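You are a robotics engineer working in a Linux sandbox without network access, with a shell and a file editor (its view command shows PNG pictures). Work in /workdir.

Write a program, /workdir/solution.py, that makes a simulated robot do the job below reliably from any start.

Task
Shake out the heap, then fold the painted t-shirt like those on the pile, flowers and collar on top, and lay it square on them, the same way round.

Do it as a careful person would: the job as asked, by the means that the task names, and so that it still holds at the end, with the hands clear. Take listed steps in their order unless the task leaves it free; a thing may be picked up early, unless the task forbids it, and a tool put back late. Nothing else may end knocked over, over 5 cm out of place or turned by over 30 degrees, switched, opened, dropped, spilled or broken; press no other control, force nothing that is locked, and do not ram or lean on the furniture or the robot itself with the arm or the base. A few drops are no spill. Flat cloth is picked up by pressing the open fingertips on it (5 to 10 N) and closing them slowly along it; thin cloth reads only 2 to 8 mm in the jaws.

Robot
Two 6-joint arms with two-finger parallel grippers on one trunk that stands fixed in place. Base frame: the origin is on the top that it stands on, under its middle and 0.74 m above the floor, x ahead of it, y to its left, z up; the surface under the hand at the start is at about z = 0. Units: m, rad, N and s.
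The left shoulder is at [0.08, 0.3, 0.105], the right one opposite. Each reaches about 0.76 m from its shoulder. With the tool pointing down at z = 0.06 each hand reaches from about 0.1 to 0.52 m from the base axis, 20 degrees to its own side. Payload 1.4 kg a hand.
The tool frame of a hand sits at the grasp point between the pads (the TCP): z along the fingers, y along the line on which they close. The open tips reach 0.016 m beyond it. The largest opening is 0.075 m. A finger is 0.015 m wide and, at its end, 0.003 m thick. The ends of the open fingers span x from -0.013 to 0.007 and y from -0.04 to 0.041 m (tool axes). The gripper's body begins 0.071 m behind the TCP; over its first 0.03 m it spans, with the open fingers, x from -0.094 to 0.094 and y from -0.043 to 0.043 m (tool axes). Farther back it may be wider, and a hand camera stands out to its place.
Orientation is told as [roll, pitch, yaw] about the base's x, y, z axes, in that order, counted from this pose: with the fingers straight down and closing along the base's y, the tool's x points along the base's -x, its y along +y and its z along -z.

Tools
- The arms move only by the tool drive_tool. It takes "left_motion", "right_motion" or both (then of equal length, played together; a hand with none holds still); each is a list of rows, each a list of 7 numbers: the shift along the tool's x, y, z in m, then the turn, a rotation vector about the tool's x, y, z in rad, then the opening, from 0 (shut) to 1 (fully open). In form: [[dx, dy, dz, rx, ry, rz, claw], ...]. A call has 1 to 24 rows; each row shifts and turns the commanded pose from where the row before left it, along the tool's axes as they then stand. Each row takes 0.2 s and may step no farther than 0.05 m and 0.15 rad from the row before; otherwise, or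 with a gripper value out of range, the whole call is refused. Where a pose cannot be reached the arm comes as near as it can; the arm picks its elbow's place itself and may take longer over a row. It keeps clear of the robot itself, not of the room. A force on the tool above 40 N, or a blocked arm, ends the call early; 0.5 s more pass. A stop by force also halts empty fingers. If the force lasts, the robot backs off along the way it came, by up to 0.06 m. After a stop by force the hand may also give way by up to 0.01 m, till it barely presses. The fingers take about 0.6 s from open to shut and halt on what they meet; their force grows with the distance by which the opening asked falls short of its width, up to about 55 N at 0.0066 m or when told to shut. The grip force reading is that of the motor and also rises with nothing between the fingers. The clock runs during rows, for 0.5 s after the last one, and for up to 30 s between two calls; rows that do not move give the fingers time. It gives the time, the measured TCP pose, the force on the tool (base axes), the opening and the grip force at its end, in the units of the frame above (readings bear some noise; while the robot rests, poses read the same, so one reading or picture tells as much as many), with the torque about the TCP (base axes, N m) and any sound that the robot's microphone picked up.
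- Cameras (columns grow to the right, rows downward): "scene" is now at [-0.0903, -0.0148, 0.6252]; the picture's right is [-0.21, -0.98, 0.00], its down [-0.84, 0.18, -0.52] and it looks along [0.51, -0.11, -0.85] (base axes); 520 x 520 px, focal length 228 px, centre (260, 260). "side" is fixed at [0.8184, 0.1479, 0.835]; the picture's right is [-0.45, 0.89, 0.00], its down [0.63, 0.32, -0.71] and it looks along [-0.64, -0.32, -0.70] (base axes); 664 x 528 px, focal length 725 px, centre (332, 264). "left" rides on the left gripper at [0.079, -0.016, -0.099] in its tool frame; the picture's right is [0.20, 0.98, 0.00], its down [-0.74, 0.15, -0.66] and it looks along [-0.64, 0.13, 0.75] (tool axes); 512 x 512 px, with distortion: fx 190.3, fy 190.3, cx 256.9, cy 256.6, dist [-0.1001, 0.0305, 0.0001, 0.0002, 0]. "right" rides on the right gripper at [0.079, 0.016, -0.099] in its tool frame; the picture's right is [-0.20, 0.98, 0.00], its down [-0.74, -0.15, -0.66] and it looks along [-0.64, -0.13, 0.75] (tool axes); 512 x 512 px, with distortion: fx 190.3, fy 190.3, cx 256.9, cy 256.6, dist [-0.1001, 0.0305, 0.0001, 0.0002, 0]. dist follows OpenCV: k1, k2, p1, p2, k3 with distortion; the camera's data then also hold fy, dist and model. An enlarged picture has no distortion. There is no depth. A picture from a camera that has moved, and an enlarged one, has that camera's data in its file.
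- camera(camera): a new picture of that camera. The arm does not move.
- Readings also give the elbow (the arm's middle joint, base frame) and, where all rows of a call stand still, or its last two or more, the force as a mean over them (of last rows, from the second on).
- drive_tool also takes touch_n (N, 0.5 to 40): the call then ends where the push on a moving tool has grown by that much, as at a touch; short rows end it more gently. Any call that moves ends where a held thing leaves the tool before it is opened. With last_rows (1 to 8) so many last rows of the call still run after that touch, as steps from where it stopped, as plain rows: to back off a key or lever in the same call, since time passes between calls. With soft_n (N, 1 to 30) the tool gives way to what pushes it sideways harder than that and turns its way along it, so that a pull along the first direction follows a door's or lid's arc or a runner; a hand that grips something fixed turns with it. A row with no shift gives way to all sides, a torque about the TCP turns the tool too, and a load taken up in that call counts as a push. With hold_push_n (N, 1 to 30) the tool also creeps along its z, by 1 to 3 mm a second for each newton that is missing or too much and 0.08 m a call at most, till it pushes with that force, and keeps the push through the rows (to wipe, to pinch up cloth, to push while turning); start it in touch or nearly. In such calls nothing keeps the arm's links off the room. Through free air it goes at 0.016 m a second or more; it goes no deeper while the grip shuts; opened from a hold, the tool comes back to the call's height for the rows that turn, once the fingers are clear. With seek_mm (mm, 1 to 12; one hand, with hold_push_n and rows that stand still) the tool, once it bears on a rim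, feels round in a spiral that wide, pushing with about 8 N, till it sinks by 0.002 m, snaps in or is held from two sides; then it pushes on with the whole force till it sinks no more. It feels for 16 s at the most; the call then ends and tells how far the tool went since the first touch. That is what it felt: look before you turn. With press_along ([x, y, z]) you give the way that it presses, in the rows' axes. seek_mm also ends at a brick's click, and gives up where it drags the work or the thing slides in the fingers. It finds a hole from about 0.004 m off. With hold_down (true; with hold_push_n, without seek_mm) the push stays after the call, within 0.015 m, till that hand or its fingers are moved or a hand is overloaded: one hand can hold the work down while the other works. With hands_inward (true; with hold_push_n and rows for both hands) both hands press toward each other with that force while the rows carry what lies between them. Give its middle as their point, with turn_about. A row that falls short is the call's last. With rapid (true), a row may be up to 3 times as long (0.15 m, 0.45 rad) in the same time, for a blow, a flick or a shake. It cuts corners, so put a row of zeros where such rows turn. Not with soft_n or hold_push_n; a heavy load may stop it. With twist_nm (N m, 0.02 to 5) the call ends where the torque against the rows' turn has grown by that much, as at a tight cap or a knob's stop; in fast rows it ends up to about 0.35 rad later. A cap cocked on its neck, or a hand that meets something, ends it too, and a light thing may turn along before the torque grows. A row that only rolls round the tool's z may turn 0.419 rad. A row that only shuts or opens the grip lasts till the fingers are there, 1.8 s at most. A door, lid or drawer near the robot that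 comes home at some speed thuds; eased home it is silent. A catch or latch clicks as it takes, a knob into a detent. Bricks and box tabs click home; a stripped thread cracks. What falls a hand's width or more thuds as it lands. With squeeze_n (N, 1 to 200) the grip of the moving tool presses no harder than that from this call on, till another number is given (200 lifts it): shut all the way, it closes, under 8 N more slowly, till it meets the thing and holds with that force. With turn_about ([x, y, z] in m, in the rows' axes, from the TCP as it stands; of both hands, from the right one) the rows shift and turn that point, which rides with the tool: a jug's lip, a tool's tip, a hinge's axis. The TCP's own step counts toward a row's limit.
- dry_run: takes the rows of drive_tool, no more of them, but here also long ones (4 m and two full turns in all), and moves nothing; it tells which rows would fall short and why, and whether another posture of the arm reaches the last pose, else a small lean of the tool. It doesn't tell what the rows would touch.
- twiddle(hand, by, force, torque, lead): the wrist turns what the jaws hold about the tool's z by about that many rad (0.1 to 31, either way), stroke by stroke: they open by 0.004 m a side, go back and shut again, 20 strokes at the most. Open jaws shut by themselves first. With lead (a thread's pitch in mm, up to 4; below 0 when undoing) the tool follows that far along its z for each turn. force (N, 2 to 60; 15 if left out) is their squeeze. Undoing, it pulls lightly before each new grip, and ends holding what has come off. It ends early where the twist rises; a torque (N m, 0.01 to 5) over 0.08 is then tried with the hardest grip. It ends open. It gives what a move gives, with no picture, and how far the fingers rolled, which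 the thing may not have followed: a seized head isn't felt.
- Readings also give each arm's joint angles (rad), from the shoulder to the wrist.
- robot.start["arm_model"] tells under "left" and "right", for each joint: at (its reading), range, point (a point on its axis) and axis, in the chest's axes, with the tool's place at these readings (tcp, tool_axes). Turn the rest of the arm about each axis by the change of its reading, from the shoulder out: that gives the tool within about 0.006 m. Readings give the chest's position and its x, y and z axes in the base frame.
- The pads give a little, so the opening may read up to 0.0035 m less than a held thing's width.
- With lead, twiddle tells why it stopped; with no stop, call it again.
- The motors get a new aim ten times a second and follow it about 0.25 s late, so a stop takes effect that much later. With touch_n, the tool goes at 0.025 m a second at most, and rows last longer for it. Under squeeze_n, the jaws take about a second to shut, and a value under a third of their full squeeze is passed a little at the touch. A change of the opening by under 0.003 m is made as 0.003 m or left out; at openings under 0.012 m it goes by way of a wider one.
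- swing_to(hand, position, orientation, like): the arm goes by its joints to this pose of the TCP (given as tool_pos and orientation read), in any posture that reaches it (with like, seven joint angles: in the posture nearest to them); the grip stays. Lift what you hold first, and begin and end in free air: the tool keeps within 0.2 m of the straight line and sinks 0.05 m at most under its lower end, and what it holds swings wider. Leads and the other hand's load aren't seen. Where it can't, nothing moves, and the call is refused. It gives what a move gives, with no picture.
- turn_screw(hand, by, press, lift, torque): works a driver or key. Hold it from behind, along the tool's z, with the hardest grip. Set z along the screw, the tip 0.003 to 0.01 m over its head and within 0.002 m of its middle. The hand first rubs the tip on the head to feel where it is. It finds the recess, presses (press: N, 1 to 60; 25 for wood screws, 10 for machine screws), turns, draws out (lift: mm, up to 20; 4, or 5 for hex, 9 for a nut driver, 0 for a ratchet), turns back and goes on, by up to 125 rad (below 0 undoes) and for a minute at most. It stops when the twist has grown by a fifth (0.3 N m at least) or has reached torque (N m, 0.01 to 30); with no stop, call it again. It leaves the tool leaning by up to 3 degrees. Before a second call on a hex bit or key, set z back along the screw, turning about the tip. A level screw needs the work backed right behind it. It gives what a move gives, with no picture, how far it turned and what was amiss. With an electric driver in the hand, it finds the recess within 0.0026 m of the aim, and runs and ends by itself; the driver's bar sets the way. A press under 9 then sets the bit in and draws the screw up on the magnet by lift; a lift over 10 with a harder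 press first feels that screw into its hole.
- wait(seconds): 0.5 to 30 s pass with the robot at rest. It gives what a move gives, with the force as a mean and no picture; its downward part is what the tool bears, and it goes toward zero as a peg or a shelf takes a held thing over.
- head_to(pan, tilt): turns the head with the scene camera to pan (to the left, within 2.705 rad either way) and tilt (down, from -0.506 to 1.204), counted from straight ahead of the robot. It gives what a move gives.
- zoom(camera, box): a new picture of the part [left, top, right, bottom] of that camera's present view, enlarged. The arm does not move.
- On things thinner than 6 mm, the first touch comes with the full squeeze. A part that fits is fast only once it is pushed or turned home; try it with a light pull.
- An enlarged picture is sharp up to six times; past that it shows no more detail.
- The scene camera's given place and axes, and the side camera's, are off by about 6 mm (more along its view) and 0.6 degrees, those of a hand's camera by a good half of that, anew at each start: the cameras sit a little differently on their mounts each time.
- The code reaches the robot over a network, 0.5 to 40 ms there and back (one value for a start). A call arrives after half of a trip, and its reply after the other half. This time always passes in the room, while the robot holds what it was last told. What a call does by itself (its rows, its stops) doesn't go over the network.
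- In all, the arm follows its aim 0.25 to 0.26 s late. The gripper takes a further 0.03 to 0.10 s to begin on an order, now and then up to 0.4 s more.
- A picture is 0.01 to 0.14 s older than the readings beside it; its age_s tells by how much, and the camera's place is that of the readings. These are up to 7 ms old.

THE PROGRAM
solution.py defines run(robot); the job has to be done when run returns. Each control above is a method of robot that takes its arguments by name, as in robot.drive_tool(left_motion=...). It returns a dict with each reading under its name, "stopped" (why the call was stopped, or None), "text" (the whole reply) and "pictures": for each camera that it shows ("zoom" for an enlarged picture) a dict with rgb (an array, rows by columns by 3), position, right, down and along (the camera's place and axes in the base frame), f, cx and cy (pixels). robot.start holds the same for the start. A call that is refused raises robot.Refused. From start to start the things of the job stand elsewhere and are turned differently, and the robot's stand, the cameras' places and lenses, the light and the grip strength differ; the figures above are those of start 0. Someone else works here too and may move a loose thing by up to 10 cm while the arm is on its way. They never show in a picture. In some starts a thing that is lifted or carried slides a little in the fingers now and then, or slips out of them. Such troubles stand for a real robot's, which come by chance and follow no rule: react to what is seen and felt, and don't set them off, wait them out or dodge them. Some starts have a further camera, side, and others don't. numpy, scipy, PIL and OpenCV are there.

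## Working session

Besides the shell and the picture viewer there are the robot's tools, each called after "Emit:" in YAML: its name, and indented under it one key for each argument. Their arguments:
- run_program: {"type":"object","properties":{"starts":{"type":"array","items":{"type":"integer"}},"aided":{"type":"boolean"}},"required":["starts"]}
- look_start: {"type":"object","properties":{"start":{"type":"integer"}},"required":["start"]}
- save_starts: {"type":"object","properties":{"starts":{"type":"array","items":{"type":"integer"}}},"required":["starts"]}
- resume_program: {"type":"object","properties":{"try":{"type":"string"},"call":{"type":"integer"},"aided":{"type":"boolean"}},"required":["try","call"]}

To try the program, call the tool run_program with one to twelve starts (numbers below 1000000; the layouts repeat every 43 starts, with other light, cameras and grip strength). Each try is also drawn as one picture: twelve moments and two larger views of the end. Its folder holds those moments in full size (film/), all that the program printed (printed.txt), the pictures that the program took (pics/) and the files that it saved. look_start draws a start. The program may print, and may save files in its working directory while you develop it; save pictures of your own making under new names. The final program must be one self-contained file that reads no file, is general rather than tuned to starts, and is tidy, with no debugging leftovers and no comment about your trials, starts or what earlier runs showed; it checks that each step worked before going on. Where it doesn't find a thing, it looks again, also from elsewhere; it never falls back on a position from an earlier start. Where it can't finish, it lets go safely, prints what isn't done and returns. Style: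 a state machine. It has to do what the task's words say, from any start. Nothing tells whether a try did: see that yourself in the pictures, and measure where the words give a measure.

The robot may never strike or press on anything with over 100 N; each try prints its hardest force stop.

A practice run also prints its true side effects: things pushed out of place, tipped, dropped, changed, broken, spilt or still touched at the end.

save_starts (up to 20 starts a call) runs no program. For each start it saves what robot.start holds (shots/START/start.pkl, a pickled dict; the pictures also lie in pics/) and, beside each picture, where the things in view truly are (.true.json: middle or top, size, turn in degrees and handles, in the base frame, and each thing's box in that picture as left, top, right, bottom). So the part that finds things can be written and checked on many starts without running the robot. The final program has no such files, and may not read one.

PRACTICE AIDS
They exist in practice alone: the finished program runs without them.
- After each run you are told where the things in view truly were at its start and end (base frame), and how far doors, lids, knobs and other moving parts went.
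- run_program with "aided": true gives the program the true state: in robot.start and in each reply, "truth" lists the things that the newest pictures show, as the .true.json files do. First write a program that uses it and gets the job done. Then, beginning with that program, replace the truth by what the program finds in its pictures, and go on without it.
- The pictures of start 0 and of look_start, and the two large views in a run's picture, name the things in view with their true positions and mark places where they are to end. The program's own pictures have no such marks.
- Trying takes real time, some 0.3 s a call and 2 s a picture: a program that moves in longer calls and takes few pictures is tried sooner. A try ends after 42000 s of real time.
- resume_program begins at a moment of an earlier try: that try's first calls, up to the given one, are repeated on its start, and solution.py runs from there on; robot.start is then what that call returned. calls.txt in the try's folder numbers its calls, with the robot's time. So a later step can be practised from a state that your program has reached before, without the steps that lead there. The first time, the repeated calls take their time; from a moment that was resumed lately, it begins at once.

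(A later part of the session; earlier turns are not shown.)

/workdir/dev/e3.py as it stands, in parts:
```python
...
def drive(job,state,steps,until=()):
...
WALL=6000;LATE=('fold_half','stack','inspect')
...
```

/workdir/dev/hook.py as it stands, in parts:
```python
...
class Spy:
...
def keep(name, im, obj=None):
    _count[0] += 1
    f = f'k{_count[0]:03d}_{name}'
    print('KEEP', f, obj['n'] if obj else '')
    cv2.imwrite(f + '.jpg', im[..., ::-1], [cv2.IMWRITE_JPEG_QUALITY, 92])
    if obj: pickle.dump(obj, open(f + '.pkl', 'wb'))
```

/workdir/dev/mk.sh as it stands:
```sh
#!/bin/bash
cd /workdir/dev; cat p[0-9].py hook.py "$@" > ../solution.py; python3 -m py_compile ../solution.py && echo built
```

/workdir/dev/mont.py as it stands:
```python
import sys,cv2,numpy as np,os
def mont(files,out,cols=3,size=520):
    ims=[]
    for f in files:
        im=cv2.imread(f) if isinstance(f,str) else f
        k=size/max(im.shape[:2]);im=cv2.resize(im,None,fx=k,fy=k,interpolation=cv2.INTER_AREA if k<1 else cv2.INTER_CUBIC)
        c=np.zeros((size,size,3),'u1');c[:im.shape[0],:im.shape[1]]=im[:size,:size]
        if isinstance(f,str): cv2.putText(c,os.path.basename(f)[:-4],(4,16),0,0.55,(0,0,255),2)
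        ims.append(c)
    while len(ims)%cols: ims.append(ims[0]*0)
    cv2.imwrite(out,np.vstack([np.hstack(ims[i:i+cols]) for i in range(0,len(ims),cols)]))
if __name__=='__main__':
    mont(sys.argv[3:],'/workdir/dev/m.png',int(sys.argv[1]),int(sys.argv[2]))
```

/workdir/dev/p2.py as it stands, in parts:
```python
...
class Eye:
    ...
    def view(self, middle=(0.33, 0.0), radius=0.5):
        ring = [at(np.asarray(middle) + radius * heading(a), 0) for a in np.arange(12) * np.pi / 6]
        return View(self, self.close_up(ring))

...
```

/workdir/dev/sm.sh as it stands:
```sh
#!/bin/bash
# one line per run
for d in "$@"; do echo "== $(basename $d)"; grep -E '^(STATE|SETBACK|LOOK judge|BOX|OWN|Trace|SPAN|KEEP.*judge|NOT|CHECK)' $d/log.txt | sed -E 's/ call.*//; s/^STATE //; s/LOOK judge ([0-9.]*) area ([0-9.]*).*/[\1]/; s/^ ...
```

```bash
cd /workdir/dev; cat p4.py
```

```text
# ---------------------------------------------------------- handling cloth

Grip = namedtuple("Grip", "point axes")
Route = namedtuple("Route", "cost side poses heights ends_on_pile")


class Sight:
    """The shirt in one view: its cells, its outline, the part of that which is clear of hidden places, and its tips."""

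    def __init__(self, view, mask, hidden):
        self.view, self.grid, self.mask, self.hidden = view, view.grid, mask, hidden
        self.middle = self.grid.xy[mask].mean(0)
        self.rim = self.grid.outline(mask)
        self.edge = self.rim[self.grid.sample(self.grid.depth(hidden), self.rim) < -0.005]
        disc = np.mgrid[-1:1.01:0.2, -1:1.01:0.2].reshape(2, -1).T
        disc = disc[norm(disc) < 1.01] * 0.04
        covered = self.grid.sample(mask, self.rim[:, None] + disc)
        share = ndimage.uniform_filter1d(covered.mean(1), 5, mode="wrap")
        peaks = np.flatnonzero((share == ndimage.minimum_filter1d(share, 25, mode="wrap")) & (share < 0.43))
        self.corners = []
        for i in peaks[np.argsort(share[peaks])]:
            if all(norm(self.rim[i] - corner[0]) > 0.015 for corner in self.corners):
                self.corners.append((self.rim[i], unit(covered[i] @ disc), share[i]))


class Box:
    """The rectangle round a folded shirt: its frame, whose y points to the collar, its half sizes, and how well the shirt keeps to it."""

    def __init__(self, rim, collar):
        angle, low, high = self.bounds(rim, collar)
        self.frame, self.collar = Site(spun((low + high) / 2, angle), angle), across(heading(angle))
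        self.width, self.length = (high - low) / 2
        self.fill = cv2.contourArea(rim.astype(np.float32)) / np.prod(high - low)
        self.bulge = np.abs(self.frame.own(rim)[:, 0]).max() - self.width

    @staticmethod
    def bounds(rim, collar):
        angle = bearing(collar) - np.pi / 2
        for _ in range(3):
            x, y = spun(rim, -angle).T
            levels = np.linspace(*np.percentile(y, [25, 80]), 12)
            middles = [(near.min() + near.max()) / 2 for near in (x[np.abs(y - level) < 0.006] for level in levels)]
            angle -= np.arctan(np.polyfit(levels, middles, 1)[0])
        return angle, *np.percentile(spun(rim, -angle), [4, 96], axis=0)

    def fits(self):
        return 0.165 < 2 * self.width < 0.21 and 0.39 < 2 * self.length < 0.46 and self.fill > 0.85 and self.bulge < 0.02


class Packet(Box):
    """The rectangle round the shirt once it is folded in half, set by its fold, since the collar's end may lie loose."""

    @staticmethod
    def bounds(rim, collar):
        angle = bearing(collar) - np.pi / 2
        for reach in (0.05, 0.03, 0.02):
            x, y = spun(rim, -angle).T
            left, right = np.percentile(x[y < y.min() + 0.09], [12, 88])
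            central = np.abs(x - (left + right) / 2) < 0.06
            fold = central & (y < np.percentile(y[central], 15) + reach)
            turned, angle = angle, angle + np.arctan(np.polyfit(x[fold], y[fold], 1)[0])
        return turned, np.array([left, np.median(y[fold])]), np.array([right, np.percentile(y, 96)])

    def fits(self):
        return 0.16 < 2 * self.width < 0.215 and 0.19 < 2 * self.length < 0.275 and self.fill > 0.75 and self.bulge < 0.035


class Site:
    """A place and direction on the table at which a move, told in its own frame, is made."""

    def __init__(self, origin, angle):
        self.origin, self.angle = origin, np.asarray(angle)

    def __call__(self, points):
        points = np.asarray(points, float)
        if self.angle.ndim:
            points = points[..., None, :]
        return at(self.origin + spun(points[..., :2], self.angle), points[..., 2])

    def own(self, points):
        return spun(points[..., :2] - self.origin, -self.angle)

    def ways(self, ways):
        return {hand: self(way) for hand, way in ways.items()}


class Haul:
    """Ways for both hands to draw the folded shirt by its fold over the table and up onto the pile.

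    A pose is the shirt's middle and its angle; side tells which side of it the left hand holds.
    """
    CORNERS = np.array([(x, y, 0) for x in (-0.09, 0.09) for y in (-0.115, 0.0, 0.105)])
    # The way up: the distance left to go, the fingertips' height, and the share left of a sideways offset, overshot to draw the tail in line.
    CLIMB = np.array([(0.28, 0.1, 1), (0.2, 0.115, 0.25), (0.12, 0.135, -0.2), (0.034, 0.125, -0.15), (0.011, 0.093, 0), (0.0, 0.065, 0)])
    STOPS = np.mgrid[0.15:0.66:0.035, -0.5:0.4:0.035, -np.pi:3.1:np.pi / 12].reshape(3, -1).T
    REGRIP = 4.0

    def __init__(self, bench):
        self.bench, pile = bench, bench.pile
        offsets = np.linspace(-0.16, 0.16, 17)
        middles = Site(pile.middle, pile.angle)(np.stack(np.broadcast_arrays(offsets * self.CLIMB[:, 2:], self.CLIMB[:, :1], 0), -1))
        climbs = at(middles[..., :2], pile.angle)
        strains = np.minimum(*[self.strain(climbs[0], side) for side in (1, -1)])
        self.climb = climbs[:, (strains + 0.5 * self.cramped(climbs[0]) + 30 * np.abs(offsets)).argmin()]

    @staticmethod
    def unwound(poses, side):
        """The poses with the angles that they are reached at without crossing the arms."""
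        return at(poses, side * np.pi / 2 + wrap(poses[..., 2] - side * np.pi / 2))

    @staticmethod
    def tips(hand, points):
        """Where fingertips must be to hold cloth at points: far out they point outward, and there their reach ends."""
        outward = points[..., :2] - BASE[hand]
        short = np.interp(norm(outward), [0.5, 0.72, 0.791, 0.991], [0.0, 0.014, 0.014, 0.214])
        return points - at(outward * (short / norm(outward))[..., None], 0)

    def strain(self, poses, side, z=0.04):
        """How hard it is for the arms to hold the shirt in poses."""
        site = Site(poses[:, :2], poses[:, 2])
        points = {hand: site([0.07 * side * SIDE[hand], -0.1, z]) for hand in HANDS}
        line = self.unwound(poses, side)[:, 2] - side * np.pi / 2
        crossed = sum((SIDE[hand] * (bearing(point[:, :2] - BASE[hand]) - line) - 1.35).clip(0) for hand, point in points.items())
        return 8 * crossed ** 2 + sum(self.bench.reach.cost(hand, self.tips(hand, point)) for hand, point in points.items())

    def cramped(self, poses):
        return self.bench.unfit(Site(poses[:, :2], poses[:, 2])(self.CORNERS)).sum(0)

    def costs(self, starts, ends, side):
        """How bad it is to go straight between poses; the shirt follows best forward, less well sideways and not backward."""
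        poses = np.linspace(*np.broadcast_arrays(self.unwound(starts, side), self.unwound(ends, side)), 6)
        steps = np.diff(poses, axis=0)
        aside, back = np.moveaxis(spun(steps[..., :2], -poses[1:, :, 2] + steps[..., 2] / 2), -1, 0)
        sliding = 2 * np.abs(aside - 0.06 * steps[..., 2]) + 0.5 * np.abs(back) + 30 * back.clip(0) + 0.6 * np.abs(steps[..., 2])
        later = poses[1:].reshape(-1, 3)
        return sliding.sum(0) + 0.5 * (self.strain(later, side) + self.cramped(later)).reshape(5, -1).max(0)

    def onward(self, poses, side):
        """How bad it is to go straight from poses to the pile and up on it."""
        return self.costs(poses, self.climb[0], side) + 0.5 * self.strain(self.climb[2:], side, 0.12).max()

    def trouble(self, poses):
        return np.minimum(self.onward(poses, 1), self.onward(poses, -1)).clip(None, 2 * self.REGRIP)

    def routes(self, pose, pinching):
        """Routes from a pose, the best first, given each side's cost to pinch."""
        firsts = {side: 0.4 * pinching[side] + self.costs(pose, self.STOPS, side) for side in (1, -1)}
        seconds = {side: self.onward(self.STOPS, side) for side in (1, -1)}
        regrip = {side: self.REGRIP + self.strain(self.STOPS, side, 0.0) for side in (1, -1)}
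        options = [(side, side == then, firsts[side] + seconds[then] + (side != then) * regrip[then]) for side in (1, -1) for then in (1, -1)]
        for _ in range(9):
            side, onto, costs = min(options, key=lambda option: option[2].min())
            stop, cost = self.STOPS[costs.argmin()], costs.min()
            print('  route', side, onto, stop, round(costs.min(), 1))
            costs += 2 * (norm((self.STOPS - stop) * [1, 1, 0.15]) < 0.08) + 0.7
            marks = self.unwound(np.array([pose, stop, self.climb[0]][:2 + onto]), side)
            poses = np.vstack([np.linspace(here, there, 2 + int(norm((there - here) * [1, 1, 0.2]) / 0.11))[1:] for here, there in zip(marks, marks[1:])])
            climb = self.unwound(self.climb, side)[1:][:99 * onto]
            heights = np.r_[0.025, np.full(len(poses), self.CLIMB[0, 1] if onto else 0.025), self.CLIMB[1:1 + len(climb), 1]]
            yield Route(cost, side, np.vstack([marks[0], poses, climb]), heights, onto)


class Bench:
    """The robot at its table: what it sees, and the moves that it makes with cloth."""
    PRESS, JAW = 7.0, 0.04
    # The way of a fold: its share and height as parts of the whole shift, then a share of the last stroke and a rise.
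    ARCH = np.array([(0, 0, 0, 0), (0.1, 0.16, 0, 0), (0.3, 0.33, 0, 0), (0.5, 0.32, 0, 0), (0.7, 0.18, 0, 0), (0.87, 0.06, 0, 0),
                     (1, 0, 0, 0), (1, 0, 0.6, 0.002), (1, 0, 1, 0.05)])

    def __init__(self, robot):
        self.eye = Eye(robot)
        self.room, self.grid = self.eye.room, self.eye.GRID
        self.arms = Arms(robot, self.eye)
        self.reach = Reach(self.room)
        self.pile = self.gauge = None
        self.holding, self.botched = set(), []

    def look(self):
        view = self.eye.view()
        self.pile.follow(view)
        table = self.room.inside(self.grid.xy) > -0.15
        hidden = self.pile.mask(self.grid)
        parts = blobs(morph(view.cloth & table & ~hidden, cv2.MORPH_OPEN, 2), 1500)
        if not parts:
            raise Setback("the shirt is not to be seen")
        return Sight(view, parts[0], hidden)

    def grips(self, *choices, slack=1.1):
        """Poses to pinch in and their cost, the best first; a choice gives each hand a point and a way of closing."""
        found = []
        for spots in choices:
            options = {hand: (self.arms.aim(hand)[0][None], self.arms.aim(hand)[1][None], np.zeros(1), np.ones(1)) for hand in HANDS}
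            for hand, (point, closing) in spots.items():
                axes, costs = self.arms.pinch_options(hand, point, closing, slack)
                costs += 100 * (self.room.inside(point) < 0.02) + 100 * (self.pile.distance(point) < 0.025 and point[2] < self.pile.HEIGHT)
                costs += sum(1.5 * ((axes * old[hand].axes).sum((1, 2)) > 2.7) for old in self.botched if hand in old and norm(old[hand].point - point) < 0.03)
                options[hand] = np.array([point, point + 0.04 * UP]), axes, costs, axes[:, :2, 1] @ closing > 0
            left, right = options["left"], options["right"]
            gaps = apart((left[0][:, None, None], left[1][:, None]), (right[0][:, None, None], right[1])).min(0)
            costs = left[2][:, None] + right[2] + 1200 * (0.026 - gaps).clip(0) + 12 * (0.05 - gaps).clip(0)
            flips = 2 * left[3][:, None] + right[3]
            for flip in np.unique(flips):
                best = np.unravel_index(np.where(flips == flip, costs, np.inf).argmin(), costs.shape)
                found.append(({hand: Grip(spots[hand][0], options[hand][1][i]) for hand, i in zip(HANDS, best) if hand in spots}, costs[best]))
        return sorted(found, key=lambda each: each[1])

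    @staticmethod
    def either_way(*spots):
        return [dict(zip(HANDS, order)) for order in (spots, spots[::-1])]

    def best_course(self, choices, course):
        """Of the ways to pinch, the one that best allows the course to follow: the cost, the grips and the course's goals."""
        plans = []
        for grips, cost in choices:
            if cost < min(choices[0][1] + 5, 14):
                goals, more = self.arms.attitudes(*course(grips))
                lifted = leg(**{hand: (grip.point + 0.025 * UP, grip.axes, None) for hand, grip in grips.items()})
                fault = self.arms.plan([lifted, *through(goals)], 1)[2]
                plans += [(cost + 0.25 * more + 300 * fault, grips, goals)] * int(fault < 0.014)
                print('  course', round(cost, 1), round(more, 1), round(fault, 3), [attitude(h, *grips[h][:2]).round(1).tolist() for h in HANDS])
        if not plans:
            raise Setback("the hands have no room for the next move")
        return min(plans, key=lambda plan: plan[0])

    def rough_costs(self, spots, slack):
        """Roughly what it costs to pinch with both hands, for many pairs of points and ways of closing."""
        (left, costs), (right, more) = (self.arms.pinch_options(hand, *spots[hand], slack, True) for hand in HANDS)
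        gaps = apart((spots["left"][0][:, None, None], left[:, :, None]), (spots["right"][0][:, None, None], right[:, None]))
        return (costs[:, :, None] + more[:, None] + 600 * (0.03 - gaps).clip(0)).min((1, 2))

    def pinch(self, grips, least=0.001):
        """Press the open fingertips on the cloth, close them slowly along it, lift a little and check how much they hold."""
        arms = self.arms
        self.botched.append(grips)
        arms.travel(**{hand: (point + 0.055 * UP, axes, self.JAW) for hand, (point, axes) in grips.items()})
        aims = {hand: (point + at(point - arms.pose(hand)[0], 0), axes) for hand, (point, axes) in grips.items()}

        def above(height):
            return {hand: (point + height * UP, axes, None) for hand, (point, axes) in aims.items()}

        def pressed(share, jaw=None):
            return {hand: (*arms.pressing(hand, *aim, share * self.PRESS), jaw) for hand, aim in aims.items()}

        self.holding |= set(grips)
        arms.press(leg(0.02, **above(0.006)), leg(rows=3, **pressed(0.9)))
        try:
            arms.press(leg(rows=7, **pressed(1.15, 0.0)), leg(rows=2, **pressed(1.0)))
        except Setback:
            arms.press(leg(rows=3, **pressed(1.0, 0.0)))
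        arms.press(leg(0.02, **above(0.025)))
        self.check_hold(least)
        self.botched.clear()

    def check_hold(self, least=0.001):
        if any(self.arms.width(hand) < least for hand in self.holding):
            raise Setback("a hand holds too little cloth")

    def release(self, *hands, rise=0.06):
        """Let go, and draw the fingers back and up."""
        def each(back, slant=0, jaw=None):
            aims = {hand: self.arms.aim(hand) for hand in hands}
            return {hand: (point + 0.003 * UP + back * unit(0.6 * UP - slant * axes[:, 2]), None, jaw) for hand, (point, axes) in aims.items()}

        self.arms.move_best([leg(rows=4, **each(0, jaw=0.03)), leg(0.03, **each(share * rise, slant))]
                            for share, slant in ((1, 1), (1, 0), (0.5, 1), (0.5, 0), (0, 0)))
        self.holding -= set(hands)

    def unfit(self, xy):
        """How bad a place on the table is for cloth to lie."""
        xy = xy[..., :2]
        feet = np.minimum(np.minimum(norm(xy - BASE["left"]), norm(xy - BASE["right"])), norm(xy)) - 0.06
        walls = self.room.from_walls(xy)
        room = np.array([self.pile.distance(xy) - 0.01, feet, self.room.inside(xy), walls - 0.03, xy[..., 0] - 0.04])
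        return (30 * (-room).clip(0) + 2 * (0.04 - room).clip(0, 0.04)).sum(0)

    def sites(self, ways, cloth, angles, later, trouble):
        """Sites at which the hands can follow their ways, the cloth finds room and later points are in reach."""
        x, y, angle = (a.ravel() for a in np.meshgrid(np.arange(0.12, 0.56, 0.015), np.arange(-0.33, 0.34, 0.015), angles))
        origin, costs = np.c_[x, y], 0.5 * np.hypot(x - 0.3, y)

        def reaching(site, points):
            return sum(np.min([self.reach.cost(hand, site(each)) for hand in HANDS if key != OTHER[hand]], 0).max(0)
                       for key, each in points.items())

        def cramped(site):
            spots = [site(point) for each in later.values() for point in each]
            return sum(150 * (0.04 - np.minimum(self.pile.distance(spot), self.room.inside(spot) + 0.01)).clip(0) for spot in spots)

        def crowded(site):
            points = {hand: site(ways[hand]) if hand in ways else self.arms.aim(hand)[0] for hand in HANDS}
            return 50 * crowding(*[(point, self.holding_axes(hand, point)) for hand, point in points.items()]).max(0)

        for term, keep in ((lambda site: reaching(site, {hand: way[[0, -1]] for hand, way in ways.items()}), 12000),
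                           (lambda site: reaching(site, ways) + 2.5 * reaching(site, later) + cramped(site) + self.unfit(site(cloth)).sum(0), 1200),
                           (trouble, 400), (crowded, 400)):
            costs = costs + term(Site(origin, angle))
            best = np.argsort(costs)[:keep]
            origin, angle, costs = origin[best], angle[best], costs[best]
        penalties = np.zeros(len(costs))
        for _ in range(10):
            best = (costs + penalties).argmin()
            yield Site(origin[best], angle[best]), costs[best]
            penalties += 0.5 * (norm(origin - origin[best]) + 0.2 * np.abs(angle - angle[best]) < 0.035)

    def site(self, ways, cloth, angles, later, trouble=lambda site: 0):
        """The best of the sites whose ways the arms can really take, and its cost."""
        tried = []
        for site, cost in self.sites(ways, np.array(cloth), np.radians(angles), later, trouble):
            extra = 200 * self.arms.plan(self.along(site.ways(ways)), 1)[2]
            tried.append((site, cost + extra))
            if extra < 0.3:
                break
        return min(tried, key=lambda each: each[1])

    @staticmethod
    def holding_axes(hand, point):
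        """Axes for hanging cloth, the fingers pointing the more outward the higher and farther they are."""
        tilt = np.minimum(2.4 * point[..., 2] + 3 * (norm(point[..., :2] - BASE[hand]) - 0.48).clip(0), 1.3)
        return tool_axes(hand, point, tilt[..., None] * [1, 0, 0])

    def along(self, ways, step=0.06):
        """Legs that take held cloth through each hand's points."""
        return [leg(step, **{hand: (point, self.holding_axes(hand, point), None) for hand, point in zip(ways, points)})
                for points in zip(*ways.values())]

    def hoist(self, ways):
        """Lift held cloth to the first points of the ways, straight or else by going up them backward."""
        heres = {hand: self.arms.aim(hand)[0] for hand in ways}
        last = len(next(iter(ways.values()))) - 1
        routes = []
        for join in dict.fromkeys((last // 2, 1, 0, last)):
            for rise in (0.12, 0.04):
                first = {hand: (at(here + 0.15 * (ways[hand][join] - here), here[2] + rise), None, None) for hand, here in heres.items()}
                routes.append([leg(0.07, **first), *self.along({hand: way[join::-1] for hand, way in ways.items()}, 0.07)])
        self.arms.move_best(routes)
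        self.check_hold()

    def shake(self, way, times):
        """Jerk the hanging cloth to and fro along a way."""
        aims = {hand: self.arms.aim(hand) for hand in self.holding}
        back, rest = ({hand: (*each, None) for hand, each in goals.items()} for goals in (aims, dict.fromkeys(aims, (None, None))))
        jerks = [{hand: (point + size * unit(way - drop * UP), axes, None) for hand, (point, axes) in aims.items()}
                 for size, drop in ((0.1, 0.2), (0.07, 0.5), (0.05, 1.0))]
        self.arms.move_best(through([jerk, back, rest], 0.14) * times for jerk in jerks)
        self.check_hold()

    def onto(self, poses, ways):
        """The ways, with a start put before them on which the hands swing round from their poses and rise where there is room."""
        left, right = (np.array([poses[hand][0], ways[hand][0]]) for hand in HANDS)
        angles = wrap(bearing(left - right) - np.pi / 2) + np.pi / 2
        shares, options = np.array([0.0, 0.25, 0.6]), []
        angle, span = (np.interp(shares, [0, 1], ends) for ends in (angles, norm(left - right)))
        for power, early, out in np.mgrid[0.8:2.1:0.6, 0:0.31:0.3, 0:0.11:0.05].reshape(3, -1).T:
            middle = (left + right)[0] / 2 + np.outer(shares + early * (shares > 0), np.diff(left + right, axis=0) / 2) + np.outer(shares > 0, [out, 0, 0])
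            start = {hand: at(middle[:, :2] + SIDE[hand] * span[:, None] / 2 * heading(angle), np.interp(shares ** power, [0, 1], ends[:, 2]))
                     for hand, ends in zip(HANDS, (left, right))}
            options.append((sum(self.reach.cost(hand, start[hand][1:] + nudge).sum() for hand in HANDS for nudge in ([0, 0, 0], [-0.03, 0, 0.02]))
                            + 0.1 * power + 0.2 * early + out, start))
        start = min(options, key=lambda option: option[0])[1]
        return {hand: np.vstack([start[hand], ways[hand]]) for hand in HANDS}

    def slung(self, poses, holds, ways):
        """The course from poses onto two ways and along them, with the cloth between the hands untwisted.

        A hold is the axes in which a hand has pinched, with the direction in which the cloth runs from there to the other hand.
        """
        ways = self.onto(poses, ways)
        edges = ways["left"] - ways["right"]
        edges /= norm(edges)[:, None]
        wishes = {}
        for hand, (axes, run) in holds.items():
            fingers = Rotation.from_rotvec(-np.minimum(2.4 * ways[hand][:, 2:], 1.2) * edges).apply(-UP)
            held, hung = (np.stack([edge, down, np.cross(edge, down)], -1) for edge, down in ((at(run, 0), -UP), (-SIDE[hand] * edges, fingers)))
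            wishes[hand] = np.concatenate([poses[hand][1][None], (hung @ held.T @ axes)[1:]])
        return ways, wishes

    @staticmethod
    def widened(goals, by):
        """The goals with the hands farther apart."""
        return [{hand: (point + by / 2 * unit(point - each[OTHER[hand]][0]), *rest) for hand, (point, *rest) in each.items()} for each in goals]

    def tauten(self, goal, most, step):
        """Draw the hands apart from a goal till the cloth between them is taut; gives how much farther than the goal's that is."""
        span, extra = norm(goal["left"][0] - goal["right"][0]), 0.0
        while True:
            self.arms.move(*through(self.widened([goal], extra), 0.05))
            self.check_hold()
            held_back = span + extra - norm(self.arms.pose("left")[0] - self.arms.pose("right")[0])
            if held_back > 0.014 or span + extra >= most:
                return extra - 2 * max(held_back - 0.018, 0)
            extra = min(extra + step, most - span + 1e-6)

    @staticmethod
    def anchor(grip, way):
        """The point by which a grip holds the cloth that lies a certain way from it, once the fingers have gathered the rest."""
        return grip.point + at(way * (0.02 * abs(grip.axes[:2, 1] @ way) + 0.007 * abs(across(grip.axes[:2, 1]) @ way)), 0)

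    def fold(self, choices, target, stroke, twist=0.0):
        """Pinch the cloth, carry the held points over and down to their targets, twisted outward, and stroke them open in letting go."""
        shares, heights, strokes, rises = self.ARCH.T[..., None]
        onward = unit(sum(target(grip.point) - grip.point for grip in choices[0][0].values())[:2])
        leaning = Rotation.from_rotvec(0.8 * shares * at(across(onward), 0)).as_matrix()

        def course(grips):
            shifts = {hand: target(self.anchor(grip, onward)) - grip.point for hand, grip in grips.items()}
            twists = {hand: twist * np.sign((grips[OTHER[hand]].point - grip.point)[:2] @ across(onward)) for hand, grip in grips.items()}
            ways = {hand: grips[hand].point + shares * shift + stroke * strokes * at(onward, 0) + (0.02 + heights * norm(shift) + rises) * UP
                    for hand, shift in shifts.items()}
            return ({hand: self.pile.over(way) for hand, way in ways.items()},
                    {hand: leaning @ turn(2, twists[hand] * shares[:, 0]) @ grip.axes for hand, grip in grips.items()})

        _, grips, goals = self.best_course(choices, course)
        self.pinch(grips)
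        self.arms.move(*through(goals[:-3]))
        self.arms.move_true(through(goals[-3:-2]))
        self.check_hold()
        self.arms.move_true([leg(rows=3, **{hand: (point, axes, 0.03) for hand, (point, axes, _) in goals[-3].items()}), *through(goals[-2:], 0.02)])
        self.holding = set()

    def put_down(self):
        """Lower whatever the hands hold toward the middle of the table and let it go."""
        arms = self.arms
        heres = {hand: arms.aim(hand)[0] for hand in self.holding}
        try:
            if any(here[2] > 0.12 and arms.width(hand) > 0.001 for hand, here in heres.items()):
                spots = {hand: np.array([0.28, 0.12 * SIDE[hand] * (len(heres) - 1), 0.1]) for hand in heres}
                arms.move_best([self.along({hand: [at(here + share * (spots[hand] - here), 0.1), spots[hand]]
                                            for hand, here in heres.items()}) for share in (0.9, 0.5, 0.0)])
        finally:
            if heres:
                self.release(*heres, rise=0.04)
```

```bash
cd /workdir/dev; cat hook.py; sed -n '/^class Gauge/,/^class Lie/p' p2.py
```

```text
# ================================================================ development hooks
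import builtins, os, re, time, pickle
np.set_printoptions(precision=3, suppress=True, linewidth=220)
_log = open('log.txt', 'w', buffering=1)
def print(*a, **k): builtins.print(*a, file=_log, **k)
START = int(re.findall(r'start(\d+)', os.getcwd())[-1])
class Spy:
    def __init__(s, robot):
        s._r = robot; s.start = robot.start; s.Refused = robot.Refused; s.n = 0; s.clock = 0; s.truth = robot.start.get('truth'); s.t0 = time.time()
    def __getattr__(s, name):
        def call(**k):
            t = time.time(); out = getattr(s._r, name)(**k); s.n += 1
            if out.get('truth'): s.truth = out['truth']
            if 'clock' in out:
                extra = [l for l in out['text'].split('\n') if not l.startswith(('left_', 'right_', 'chest', 'clock', 'head', 'stops so')) and 'joints allow' not in l]
                hs = [h for h in HANDS if h + '_motion' in k]
                print(f'  [{s.n} {name} wall {time.time()-t:.0f} dt {out["clock"]-s.clock:.1f} t {out["clock"]}]', *[f'{h[0].upper()} {out[h+"_tool_pos"]} F{out[h+"_wrist_force"]} w {out[h+"_grip_width"]}' for h in hs], *(['!!', extra] if extra else []))
                s.clock = out['clock']
            return out
        return call
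    def shirt(s):
        return next((t for t in s.truth or [] if t['name'].startswith('painted t')), None)
_count = [0]
def keep(name, im, obj=None):
    _count[0] += 1
    f = f'k{_count[0]:03d}_{name}'
    print('KEEP', f, obj['n'] if obj else '')
    cv2.imwrite(f + '.jpg', im[..., ::-1], [cv2.IMWRITE_JPEG_QUALITY, 92])
    if obj: pickle.dump(obj, open(f + '.pkl', 'wb'))
class Gauge:
    """Measures cloth on the pile by matching pictures from three places of the head; the bare pile sets their errors."""
    GRID = Grid((-0.18, 0.18), (-0.18, 0.18), 0.00125)

    def __init__(self, eye, pile):
        self.eye, self.pile = eye, pile
        self.pan = bearing(pile.middle - [-0.16, 0.0])
        pictures, cells, _ = self.pictures()
        top = (np.abs(self.GRID.xy) < [0.075, 0.095]).all(-1)
        self.errors = [eye.error]
        for picture in pictures[1:]:
            def misfit(turns, blur):
                error = eye.error + np.r_[0.01 * (turns - 1), 0, 0, 0]
                return self.texture(self.light(picture, cells, error) - self.light(pictures[0], cells, eye.error), blur)[top]

            turns = np.ones(3)
            for blur in (8, 4, 2):
                turns = least_squares(misfit, turns, diff_step=0.03, max_nfev=8, args=(blur,)).x
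            self.errors.append(eye.error + np.r_[0.01 * (turns - 1), 0, 0, 0])

    def pictures(self):
        """The three pictures, the grid's cells on top of the pile, and where the first picture is taken from."""
        pile, pictures, places = self.pile, [], []
        for pan, tilt in ((0.0, 0.25), (-0.8, 0.9), (0.8, 0.9)):
            self.eye.face(self.pan + pan, tilt)
            pictures.append(self.eye.close_up(at(pile.middle + 0.19 * heading(np.arange(8) * np.pi / 4), pile.HEIGHT)))
            places.append(self.eye.place)
        self.eye.face()
        return pictures, at(pile.middle + self.GRID.xy @ pile.axes.T, pile.HEIGHT), places[0]

    @staticmethod
    def colours(picture, points, error):
        return cv2.remap(picture["rgb"], project(picture, points, error).astype(np.float32), None, cv2.INTER_LINEAR, borderMode=cv2.BORDER_REPLICATE)

    def light(self, *view):
        return np.log(self.colours(*view).sum(2, dtype=np.float32) + 24)

    @staticmethod
    def texture(light, blur):
        return cv2.GaussianBlur(light, (0, 0), blur) - cv2.GaussianBlur(light, (0, 0), 4 * blur)

    def measure(self):
        """Points of the cloth on the pile or sticking out from it, in the pile's frame, and which of them are yellow.

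        The far flank cannot be seen, and is taken to fill half of the space hidden behind the top.
        """
        pictures, cells, place = self.pictures()

        def raised(z):
            return place + (cells - place) * (place[2] - z) / (place[2] - self.pile.HEIGHT)

        heights, matches = np.arange(0, 0.125, 0.0025), []
        for z in heights:
            textures = [self.texture(self.light(picture, raised(z), error), 0.8) for picture, error in zip(pictures, self.errors)]
            a, b, c = (each / np.sqrt(cv2.GaussianBlur(each ** 2, (0, 0), 2) + 1e-5) for each in textures)
            matches.append(cv2.GaussianBlur(a * b + b * c + c * a, (0, 0), 3))
        points = raised(ndimage.median_filter(heights[np.argmax(matches, 0)], 5)[..., None])
        blue, green = hues(self.colours(pictures[0], cells, self.errors[0]), 0.7)
        blue -= self.eye.table_blue
        cloth = ndimage.binary_fill_holes(morph(blue > 0.47, cv2.MORPH_OPEN, 1))
        cloth &= (points[..., 2] > self.pile.HEIGHT + 0.005) | (self.pile.distance(points) > 0.012)
        cloth &= (np.max(matches, 0) > 1.0) | (self.pile.distance(points) < 0)
        sunk = [raised(points[..., 2:] - share * (points[..., 2:] - self.pile.HEIGHT).clip(0))[cloth] for share in (0, 0.15, 0.3, 0.45)]
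        points, yellow = np.vstack(sunk), ((blue < -0.25) & (green > 0.08))[cloth]
        return at((points[:, :2] - self.pile.middle) @ self.pile.axes, points[:, 2]), np.pad(yellow, (0, 3 * len(yellow)))


class Verdict:
    """The cloth on the pile as the gauge has measured it: what keeps it from being neat, and where it can be taken."""
    GRID = Grid((-0.25, 0.25), (-0.25, 0.25), 0.0025)
    SIDES = heading(np.arange(4) * np.pi / 2)
    ENDS = (0.045, -0.075)

    def __init__(self, pile, points, yellow):
        grid = self.GRID
        cells = tuple(np.round(grid.cell(points)).astype(int).clip(0, grid.shape[0] - 1).T)
        mask = np.zeros(grid.shape, bool)
        mask[cells] = True
        parts = blobs(morph(morph(mask, cv2.MORPH_CLOSE, 2), cv2.MORPH_OPEN, 3), 1200)
        if not parts:
            raise Setback("the shirt is not on the pile")
        self.pile, self.rim, own = pile, grid.outline(parts[0]), parts[0][cells]
        self.points, flowers = points[own], points[own & yellow, :2]
        reaches = self.rim @ self.SIDES.T
        outer = (reaches - np.percentile(reaches, 90, axis=0)).argmax(1)
        edges = np.array([np.median(reaches[outer == k, k]) for k in range(4)])
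        self.offsets = edges - np.tile(pile.size, 2) / 2
        self.bulges = reaches.max(0) - edges
        self.fill = grid.area(parts[0]) / np.prod(edges[:2] + edges[2:])
        self.top = np.percentile(self.points[:, 2], 98)
        bands = [self.rim[np.abs(self.rim[:, 1] - y) < 0.025, 0] for y in self.ENDS]
        self.flanks = np.array([np.percentile(band, [25, 75]) if len(band) else (0, 0) for band in bands])
        self.flowers = np.abs(flowers.mean(0) - pile.flowers.mean(0)).max() if len(flowers) > 300 else np.inf
        self.measures = {"its edges are not on those of the pile": np.abs(self.offsets).max() / 0.02,
                         "it is not of the pile's size": np.abs(self.offsets[:2] + self.offsets[2:]).max() / 0.022,
                         "a part of it sticks out": self.bulges.max() / 0.016,
                         "it is not square": (1 - self.fill) / 0.1,
                         "it is not smooth": (self.top - pile.HEIGHT) / 0.055,
                         "its flowers do not show as on the pile": self.flowers / 0.04}

    def flaws(self):
        return [flaw for flaw, measure in self.measures.items() if not measure <= 1]

    def remedy(self):
        """Where to pinch an end of the shirt that lies off to one side, and the shift that puts it right; None if that is no help."""
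        end = np.abs(self.flanks.mean(1)).argmax()
        error = self.flanks[end].mean()
        if not 0.01 < abs(error) < 0.07 or self.flowers > 0.07:
            return None
        x = self.flanks[end, int(error < 0)] + 0.022 * np.sign(error)
        return at(self.pile.middle + self.pile.axes @ [x, self.ENDS[end]], self.pile.HEIGHT + 0.004), at(-error * self.pile.axes[:, 0], 0)

    def holds(self):
        """Points on the cloth near its corners, with the way inward at each."""
        middle, pile = self.points[:, :2].mean(0), self.pile
        for way in heading(np.pi / 4 + np.arange(8) * np.pi / 4):
            tip = self.rim[(self.rim @ way).argmax()]
            inward = unit(middle - tip)
            point = tip + 0.035 * inward
            xy = pile.middle + pile.axes @ point
            if not -0.015 < pile.distance(xy) < 0.025:
                yield at(xy, (pile.HEIGHT + 0.004) * (pile.distance(xy) < 0)), pile.axes @ inward


class Lie:
```

```bash
cd /workdir/dev; cat > e5.py <<'EOF'
SNAP=False;WALL=4500
class X(Dev):
    def judge(s):
        o=super().judge()
        if s.folds>1 and o!=s.inspect: keep('top',s.eye.view(s.sight.middle,0.24 if s.folds<3 else 0.17).picture['rgb'])
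        return o
def run(robot):
    job=X(Spy(robot))
    drive(job,job.survey,70,until=('take_off',))
EOF
./mk.sh e3.py e5.py
```

```text
built
```

Emit:
run_program:
  starts: [2,4,8,17,19,24,29]
  aided: true

```text
start 2: the program ran to its end; ended at 344 s after 202 calls; force stops 0; side effects: none; picture: runs/097_start2/film.png
truly, at the start (base frame, m): painted t-shirt middle [0.194, 0.111, 0.028], its own corners (two of the hem, then the upper outer ends) [[0.149, 0.063, 0.002], [0.24, 0.049, 0.002], [0.278, 0.064, 0.001], [0.101, 0.109, 0.001]], the middle of its top edge [0.258, 0.19, 0.002], 20% lying open; folded blue t-shirt middle [0.542, 0.139, 0.031], turned 162.0 degrees; folded blue t-shirt middle [0.546, 0.131, 0.01], turned 159.0 degrees; pink painted ornament middle [0.412, -0.405, 0.56], turned -110.0 degrees
truly, at the end (base frame, m): painted t-shirt middle [0.549, 0.142, 0.055], its own corners (two of the hem, then the upper outer ends) [[0.568, 0.127, 0.053], [0.526, 0.126, 0.056], [0.511, 0.105, 0.052], [0.57, 0.011, 0.045]], the middle of its top edge [0.486, 0.027, 0.027], 31% lying open; folded blue t-shirt middle [0.542, 0.139, 0.031], turned 162.0 degrees; folded blue t-shirt middle [0.546, 0.131, 0.01], turned 159.0 degrees

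start 4: the program ran to its end; ended at 314 s after 185 calls; force stops 0; side effects: none; picture: runs/097_start4/film.png
truly, at the start (base frame, m): painted t-shirt middle [0.218, 0.122, 0.027], its own corners (two of the hem, then the upper outer ends) [[0.226, 0.129, 0.001], [0.169, 0.117, 0.001], [0.13, 0.109, 0.002], [0.308, 0.14, 0.001]], the middle of its top edge [0.12, 0.166, 0.003], 24% lying open; folded blue t-shirt middle [0.537, 0.2, 0.031], turned -168.0 degrees; folded blue t-shirt middle [0.544, 0.196, 0.01], turned -170.0 degrees
truly, at the end (base frame, m): painted t-shirt middle [0.534, 0.202, 0.055], its own corners (two of the hem, then the upper outer ends) [[0.567, 0.152, 0.049], [0.509, 0.147, 0.048], [0.484, 0.139, 0.061], [0.64, 0.189, 0.035]], the middle of its top edge [0.57, 0.083, 0.033], 30% lying open; folded blue t-shirt middle [0.537, 0.2, 0.031], turned -168.0 degrees; folded blue t-shirt middle [0.544, 0.196, 0.01], turned -170.0 degrees

start 8: the program ran to its end; ended at 297 s after 172 calls; force stops 0; side effects: none; picture: runs/097_start8/film.png
truly, at the start (base frame, m): painted t-shirt middle [0.215, 0.107, 0.027], its own corners (two of the hem, then the upper outer ends) [[0.225, 0.104, 0.001], [0.183, 0.145, 0.001], [0.155, 0.174, 0.002], [0.279, 0.041, 0.001]], the middle of its top edge [0.197, 0.213, 0.003], 24% lying open; folded blue t-shirt middle [0.56, 0.184, 0.031], turned -155.0 degrees; folded blue t-shirt middle [0.568, 0.182, 0.01], turned -158.0 degrees
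truly, at the end (base frame, m): painted t-shirt middle [0.553, 0.184, 0.053], its own corners (two of the hem, then the upper outer ends) [[0.583, 0.17, 0.051], [0.545, 0.146, 0.053], [0.542, 0.113, 0.053], [0.647, 0.123, 0.05]], the middle of its top edge [0.603, 0.067, 0.021], 31% lying open; folded blue t-shirt middle [0.56, 0.184, 0.031], turned -155.0 degrees; folded blue t-shirt middle [0.568, 0.182, 0.01], turned -158.0 degrees; teal painted ornament middle [0.522, -0.405, 0.59], turned 180.0 degrees

start 17: the program ran to its end; ended at 377 s after 222 calls; force stops 0; side effects: none; picture: runs/097_start17/film.png
truly, at the start (base frame, m): painted t-shirt middle [0.187, -0.034, 0.028], its own corners (two of the hem, then the upper outer ends) [[0.171, -0.098, 0.002], [0.257, -0.067, 0.002], [0.283, -0.036, 0.001], [0.106, -0.08, 0.001]], the middle of its top edge [0.206, 0.066, 0.002], 20% lying open; folded blue t-shirt middle [0.49, -0.306, 0.031], turned 134.0 degrees; folded blue t-shirt middle [0.49, -0.314, 0.01], turned 131.0 degrees
truly, at the end (base frame, m): painted t-shirt middle [0.483, -0.305, 0.051], its own corners (two of the hem, then the upper outer ends) [[0.497, -0.345, 0.054], [0.452, -0.3, 0.048], [0.358, -0.326, 0.044], [0.479, -0.447, 0.034]], the middle of its top edge [0.391, -0.393, 0.017], 34% lying open; folded blue t-shirt middle [0.489, -0.305, 0.031], turned 133.0 degrees; folded blue t-shirt middle [0.491, -0.315, 0.01], turned 131.0 degrees

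start 19: the program ran to its end; ended at 348 s after 230 calls; force stops 0; side effects: none; picture: runs/097_start19/film.png
truly, at the start (base frame, m): painted t-shirt middle [0.286, -0.058, 0.028], its own corners (two of the hem, then the upper outer ends) [[0.221, -0.058, 0.002], [0.272, -0.134, 0.002], [0.308, -0.152, 0.001], [0.222, 0.009, 0.001]], the middle of its top edge [0.388, -0.052, 0.002], 20% lying open; folded blue t-shirt middle [0.511, -0.262, 0.031], turned 145.0 degrees; folded blue t-shirt middle [0.513, -0.27, 0.01], turned 142.0 degrees
truly, at the end (base frame, m): painted t-shirt middle [0.245, -0.041, 0.007], its own corners (two of the hem, then the upper outer ends) [[0.383, -0.018, 0.017], [0.283, -0.311, 0.011], [0.459, -0.053, 0.001], [0.101, 0.156, 0.006]], the middle of its top edge [0.254, 0.116, 0.002], 58% lying open; folded blue t-shirt middle [0.511, -0.262, 0.031], turned 145.0 degrees; folded blue t-shirt middle [0.513, -0.27, 0.01], turned 142.0 degrees

start 24: the program ran to its end; ended at 384 s after 196 calls; force stops 0; side effects: none; picture: runs/097_start24/film.png
truly, at the start (base frame, m): painted t-shirt middle [0.208, 0.102, 0.027], its own corners (two of the hem, then the upper outer ends) [[0.216, 0.095, 0.001], [0.197, 0.15, 0.001], [0.185, 0.189, 0.002], [0.236, 0.015, 0.001]], the middle of its top edge [0.24, 0.205, 0.003], 24% lying open; folded blue t-shirt middle [0.544, 0.156, 0.031], turned -167.0 degrees; folded blue t-shirt middle [0.551, 0.152, 0.01], turned -170.0 degrees
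truly, at the end (base frame, m): painted t-shirt middle [0.543, 0.158, 0.057], its own corners (two of the hem, then the upper outer ends) [[0.594, 0.124, 0.053], [0.514, 0.109, 0.046], [0.525, 0.092, 0.068], [0.541, 0.118, 0.046]], the middle of its top edge [0.583, 0.043, 0.041], 29% lying open; folded blue t-shirt middle [0.544, 0.157, 0.031], turned -167.0 degrees; folded blue t-shirt middle [0.551, 0.152, 0.01], turned -170.0 degrees

start 29: the program ran to its end; ended at 465 s after 247 calls; force stops 0; side effects: none; picture: runs/097_start29/film.png
truly, at the start (base frame, m): painted t-shirt middle [0.213, 0.117, 0.028], its own corners (two of the hem, then the upper outer ends) [[0.278, 0.119, 0.002], [0.225, 0.193, 0.002], [0.188, 0.21, 0.001], [0.28, 0.052, 0.001]], the middle of its top edge [0.111, 0.107, 0.002], 20% lying open; folded blue t-shirt middle [0.548, 0.177, 0.031], turned 161.0 degrees; folded blue t-shirt middle [0.552, 0.169, 0.01], turned 158.0 degrees
truly, at the end (base frame, m): painted t-shirt middle [0.549, 0.18, 0.053], its own corners (two of the hem, then the upper outer ends) [[0.564, 0.208, 0.049], [0.512, 0.207, 0.046], [0.516, 0.116, 0.05], [0.614, 0.047, 0.031]], the middle of its top edge [0.499, 0.049, 0.005], 33% lying open; folded blue t-shirt middle [0.549, 0.177, 0.031], turned 161.0 degrees; folded blue t-shirt middle [0.553, 0.17, 0.01], turned 158.0 degrees; teal painted ornament middle [0.522, -0.405, 0.59], turned 180.0 degrees
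```

```bash
cd /workdir/dev; ./sm.sh ../runs/097_start*; cat z.py; for s in 2 4 8 17 24 29; do ls ../runs/097_start$s | grep -E 'inspect|relief|top' | grep jpg | tr '\n' ' '; echo; done
```

```text
== 097_start17
survey [] k1@78 take_corner shake_out lay_across sp0.438 [7.3] k3@100 spread rehang take_corner shake_out lay_across sp0.449 [2.3] k5@121 spread rehang lay_across sp0.5 [3.8] k6@135 spread sp0.4 [2.2] k7@147 spread sp0.415 [2.4] k8@161 fold_side [4.8] k9@170 BOX [ 0.249 -0.008] 11.0 [0.194 0.427 0.924 0.013] fold_half [] k11@180 BOX [ 0.285 -0.215] -172.0 [0.183 0.21  0.82  0.006] stack inspect OWN corners [[74, -113, 66], [138, 94, 9], [-67, 143, 71], [-89, -104, 49]] neck [4, 137, 20] hem,cuffs [[-37, 21, 55], [30, 24, 48], [74, 110, 44], [-97, 104, 35]] top 0.088 est [0, 5, 0] CHECK flanks [[-85.0, 128.0], [-90.0, 99.0]] off [23. 18. -7. 10.] bulge [28. 14.  5.  3.] [ 1.1  1.3  1.7 -0.   0.7  1.1] REDO tug inspect OWN corners [[79, -105, 72], [132, 101, 22], [-72, 143, 71], [-91, -103, 48]] neck [2, 132, 17] hem,cuffs [[-35, 21, 54], [29, 24, 48], [74, 110, 44], [-97, 104, 34]] top 0.089 est [0, 5, 0] CHECK flanks [[-88.0, 125.0], [-93.0, 98.0]] off [23. 15. -5.  5.] bulge [23.  8.  5.  3.] [1.1 0.9 1.4 0.1 0.8 1.1] REDO 
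== 097_start19
survey [] k1@81 take_corner shake_out SETBACK the shirt's tail is out of reach recover [] k3@93 take_corner shake_out SETBACK the shirt's tail is out of reach recover [] k5@105 take_corner shake_out lay_across sp0.419 [10.9] k7@127 take_corner shake_out lay_across sp0.489 [] k9@150 take_corner shake_out lay_across sp0.497 [4.9] k11@172 spread rehang take_corner shake_out lay_across sp0.5 [10.5] k13@194 take_corner shake_out lay_across sp0.5 [2.0] k15@216 spread rehang lay_across sp0.5 [3.5] k16@230 
== 097_start2
survey [] k1@81 take_corner shake_out lay_across sp0.263 [] k3@101 take_corner shake_out lay_across sp0.478 [2.1] k5@124 spread sp0.407 [1.8] k6@137 spread sp0.415 [1.4] k7@151 fold_side [5.4] k8@160 BOX [0.279 0.001] 21.0 [0.18  0.429 0.948 0.002] fold_half [] k10@170 BOX [ 0.36  -0.208] -132.0 [0.176 0.217 0.913 0.025] stack inspect OWN corners [[73, -108, 65], [79, 136, 48], [-99, 124, 49], [-89, -112, 71]] neck [19, 124, 27] hem,cuffs [[-28, 3, 53], [11, 17, 56], [19, 42, 52], [-66, 113, 45]] top 0.092 est [6, 7, 0] CHECK flanks [[-85.0, 112.0], [-83.0, 107.0]] off [18. 19. -7. -4.] bulge [ 5. 10.  8.  8.] [ 0.9  0.7  0.6 -0.2  0.8  1.5] REDO tug SETBACK the shirt's edge is out of reach recover [] k14@194 BOX [0.604 0.135] -200.0 [0.173 0.241 0.257 0.027] take_corner SETBACK no corner of the shirt is in reach recover [] k16@196 take_corner SETBACK no corner of the shirt is in reach recover [] k17@197 take_corner SETBACK no corner of the shirt is in reach recover [] k18@198 take_corner SETBACK no corner of the shirt is in reach recover [] k19@199 take_corner SETBACK no corner of the shirt is in reach recover [] k20@200 take_corner SETBACK no corner of the shirt is in reach recover [] k21@201 take_corner SETBACK no corner of the shirt is in reach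 recover [] k22@202 take_corner SETBACK no corner of the shirt is in reach 
== 097_start24
survey [] k1@73 take_corner shake_out lay_across sp0.46 [4.0] k3@96 spread rehang lay_across sp0.249 [3.6] k4@108 spread rehang take_corner shake_out lay_across sp0.5 [2.3] k6@130 spread sp0.396 [1.8] k7@142 spread sp0.389 [1.8] k8@155 fold_side [5.6] k9@164 BOX [0.288 0.02 ] 28.0 [0.187 0.427 0.938 0.002] fold_half [] k11@174 BOX [ 0.382 -0.154] -153.0 [0.187 0.229 0.855 0.004] stack inspect OWN corners [[-88, -110, 64], [89, -91, 53], [92, 112, 54], [-100, 110, 53]] neck [-12, 120, 41] hem,cuffs [[-41, 43, 53], [40, 40, 46], [33, 59, 68], [12, 37, 46]] top 0.088 est [-2, 2, 0] CHECK flanks [[-100.0, 95.0], [-98.0, 90.0]] off [-1.  1.  4. -2.] bulge [ 5. 13. 10.  5.] [ 0.2  0.2  0.8 -0.1  0.8  0.5] OK 
== 097_start29
survey [] k1@73 take_corner shake_out lay_across sp0.475 [8.5] k3@95 take_corner shake_out lay_across sp0.487 [13.3] k5@117 take_corner shake_out lay_across sp0.404 [13.0] k7@138 take_corner shake_out lay_across sp0.254 [11.1] k9@158 take_corner shake_out lay_across sp0.5 [1.6] k11@180 spread sp0.4 [6.7] k12@192 spread sp0.42 [1.4] k13@206 fold_side [5.2] k14@215 BOX [0.27  0.016] 16.0 [0.184 0.428 0.937 0.005] fold_half [] k16@225 BOX [ 0.344 -0.201] -134.0 [0.173 0.203 0.937 0.033] stack inspect OWN corners [[85, -109, 72], [88, 144, 27], [-104, 125, 49], [-72, -118, 60]] neck [6, 137, 5] hem,cuffs [[-4, -34, 49], [45, -16, 46], [11, 68, 50], [-104, 102, 31]] top 0.094 est [4, 4, 0] CHECK flanks [[-90.0, 99.0], [-85.0, 92.0]] off [ 5. 25. -3.  3.] bulge [ 8. 17. 12.  5.] [ 1.3  1.3  1.1 -0.3  0.7  1.8] REDO 
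== 097_start4
survey [] k1@77 take_corner shake_out lay_across sp0.431 [4.6] k3@100 spread sp0.394 [1.6] k4@112 spread sp0.4 [1.5] k5@125 fold_side [5.4] k6@134 BOX [0.269 0.01 ] 17.0 [0.208 0.425 0.912 0.004] fold_half [] k8@144 BOX [ 0.321 -0.184] -162.0 [0.187 0.238 0.915 0.017] stack inspect OWN corners [[-86, -101, 48], [93, -108, 50], [107, 101, 52], [-79, 120, 54]] neck [3, 124, 36] hem,cuffs [[-18, 53, 49], [39, 46, 48], [75, 48, 63], [-96, 29, 39]] top 0.079 est [8, 3, 0] CHECK flanks [[-78.0, 131.0], [-78.0, 112.0]] off [ 30.  11. -18.  -9.] bulge [18. 10. 15.  7.] [ 1.5  0.6  1.1 -0.2  0.7  0.7] REDO tug inspect OWN corners [[-95, -94, 44], [91, -107, 55], [107, 92, 54], [-89, 120, 50]] neck [-8, 121, 33] hem,cuffs [[-19, 53, 49], [38, 46, 48], [65, 49, 61], [-98, 32, 35]] top 0.079 est [8, 3, 0] CHECK flanks [[-90.0, 125.0], [-83.0, 107.0]] off [ 27.   8.  -8. -12.] bulge [20. 10. 10.  8.] [ 1.4  0.9  1.3 -0.1  0.8  0.9] REDO 
== 097_start8
survey [] k1@73 take_corner shake_out lay_across sp0.44 [3.2] k3@96 spread sp0.42 [1.4] k4@109 spread sp0.4 [1.2] k5@122 fold_side [5.4] k6@131 BOX [0.265 0.012] 14.0 [0.186 0.426 0.95  0.004] fold_half [] k8@141 BOX [ 0.336 -0.207] -152.0 [0.181 0.235 0.887 0.011] stack inspect OWN corners [[-93, -103, 58], [87, -109, 55], [94, 123, 58], [-89, 126, 45]] neck [10, 124, 21] hem,cuffs [[-15, 22, 51], [30, 28, 53], [46, 57, 53], [-53, 92, 50]] top 0.078 est [-1, -3, 0] CHECK flanks [[-85.0, 107.0], [-88.0, 103.0]] off [11. 12. -9. -1.] bulge [ 8. 13.  8.  3.] [ 0.6  0.5  0.8 -0.1  0.7  1.2] REDO tug SETBACK the shirt's edge is out of reach recover [] k12@164 BOX [0.698 0.282] -105.0 [0.093 0.124 0.455 0.101] take_corner SETBACK no corner of the shirt is in reach recover [] k14@166 take_corner SETBACK no corner of the shirt is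 in reach recover [] k15@167 take_corner SETBACK no corner of the shirt is in reach recover [] k16@168 take_corner SETBACK no corner of the shirt is in reach recover [] k17@169 take_corner SETBACK no corner of the shirt is in reach recover [] k18@170 take_corner SETBACK no corner of the shirt is in reach recover [] k19@171 take_corner SETBACK no corner of the shirt is in reach recover [] k20@172 take_corner SETBACK no corner of the shirt is in reach 
"""usage: z.py cols size files  (pkl -> close-up of the shirt, jpg as it is)"""
import sys,pickle,cv2,numpy as np
from mont import mont
ims=[]
for f in sys.argv[3:]:
    if not f.endswith('.pkl'): ims.append(f);continue
    d=pickle.load(open(f,'rb'));im=d['pic']['rgb'][...,::-1]
    b=cv2.morphologyEx((im[...,0].astype(int)-im[...,2]>45).astype('u1'),cv2.MORPH_OPEN,np.ones((3,3)))
    n,l,st,c=cv2.connectedComponentsWithStats(b);x,y,w,h,_=st[1+st[1:,4].argmax()];r=max(w,h)//2+12;cx,cy=x+w//2,y+h//2
    im=im[max(cy-r,0):cy+r,max(cx-r,0):cx+r]
    im=np.ascontiguousarray(np.clip(im*1.35,0,255).astype('u1'));cv2.putText(im,f.split('/')[-2].replace('start','s')+' '+f.split('/')[-1][1:4],(3,12),0,r/500+0.1,(0,0,255),1)
    ims.append(im)
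mont(ims,'m.png',int(sys.argv[1]),int(sys.argv[2]))
k009_top.jpg k011_top.jpg k012_inspect.jpg k013_relief.jpg k015_top.jpg 
k007_top.jpg k009_top.jpg k010_inspect.jpg k011_relief.jpg k012_inspect.jpg k013_relief.jpg 
k007_top.jpg k009_top.jpg k010_inspect.jpg k011_relief.jpg k013_top.jpg 
k010_top.jpg k012_top.jpg k013_inspect.jpg k014_relief.jpg k015_inspect.jpg k016_relief.jpg 
k010_top.jpg k012_top.jpg k013_inspect.jpg k014_relief.jpg 
k015_top.jpg k017_top.jpg k018_inspect.jpg k019_relief.jpg 
```

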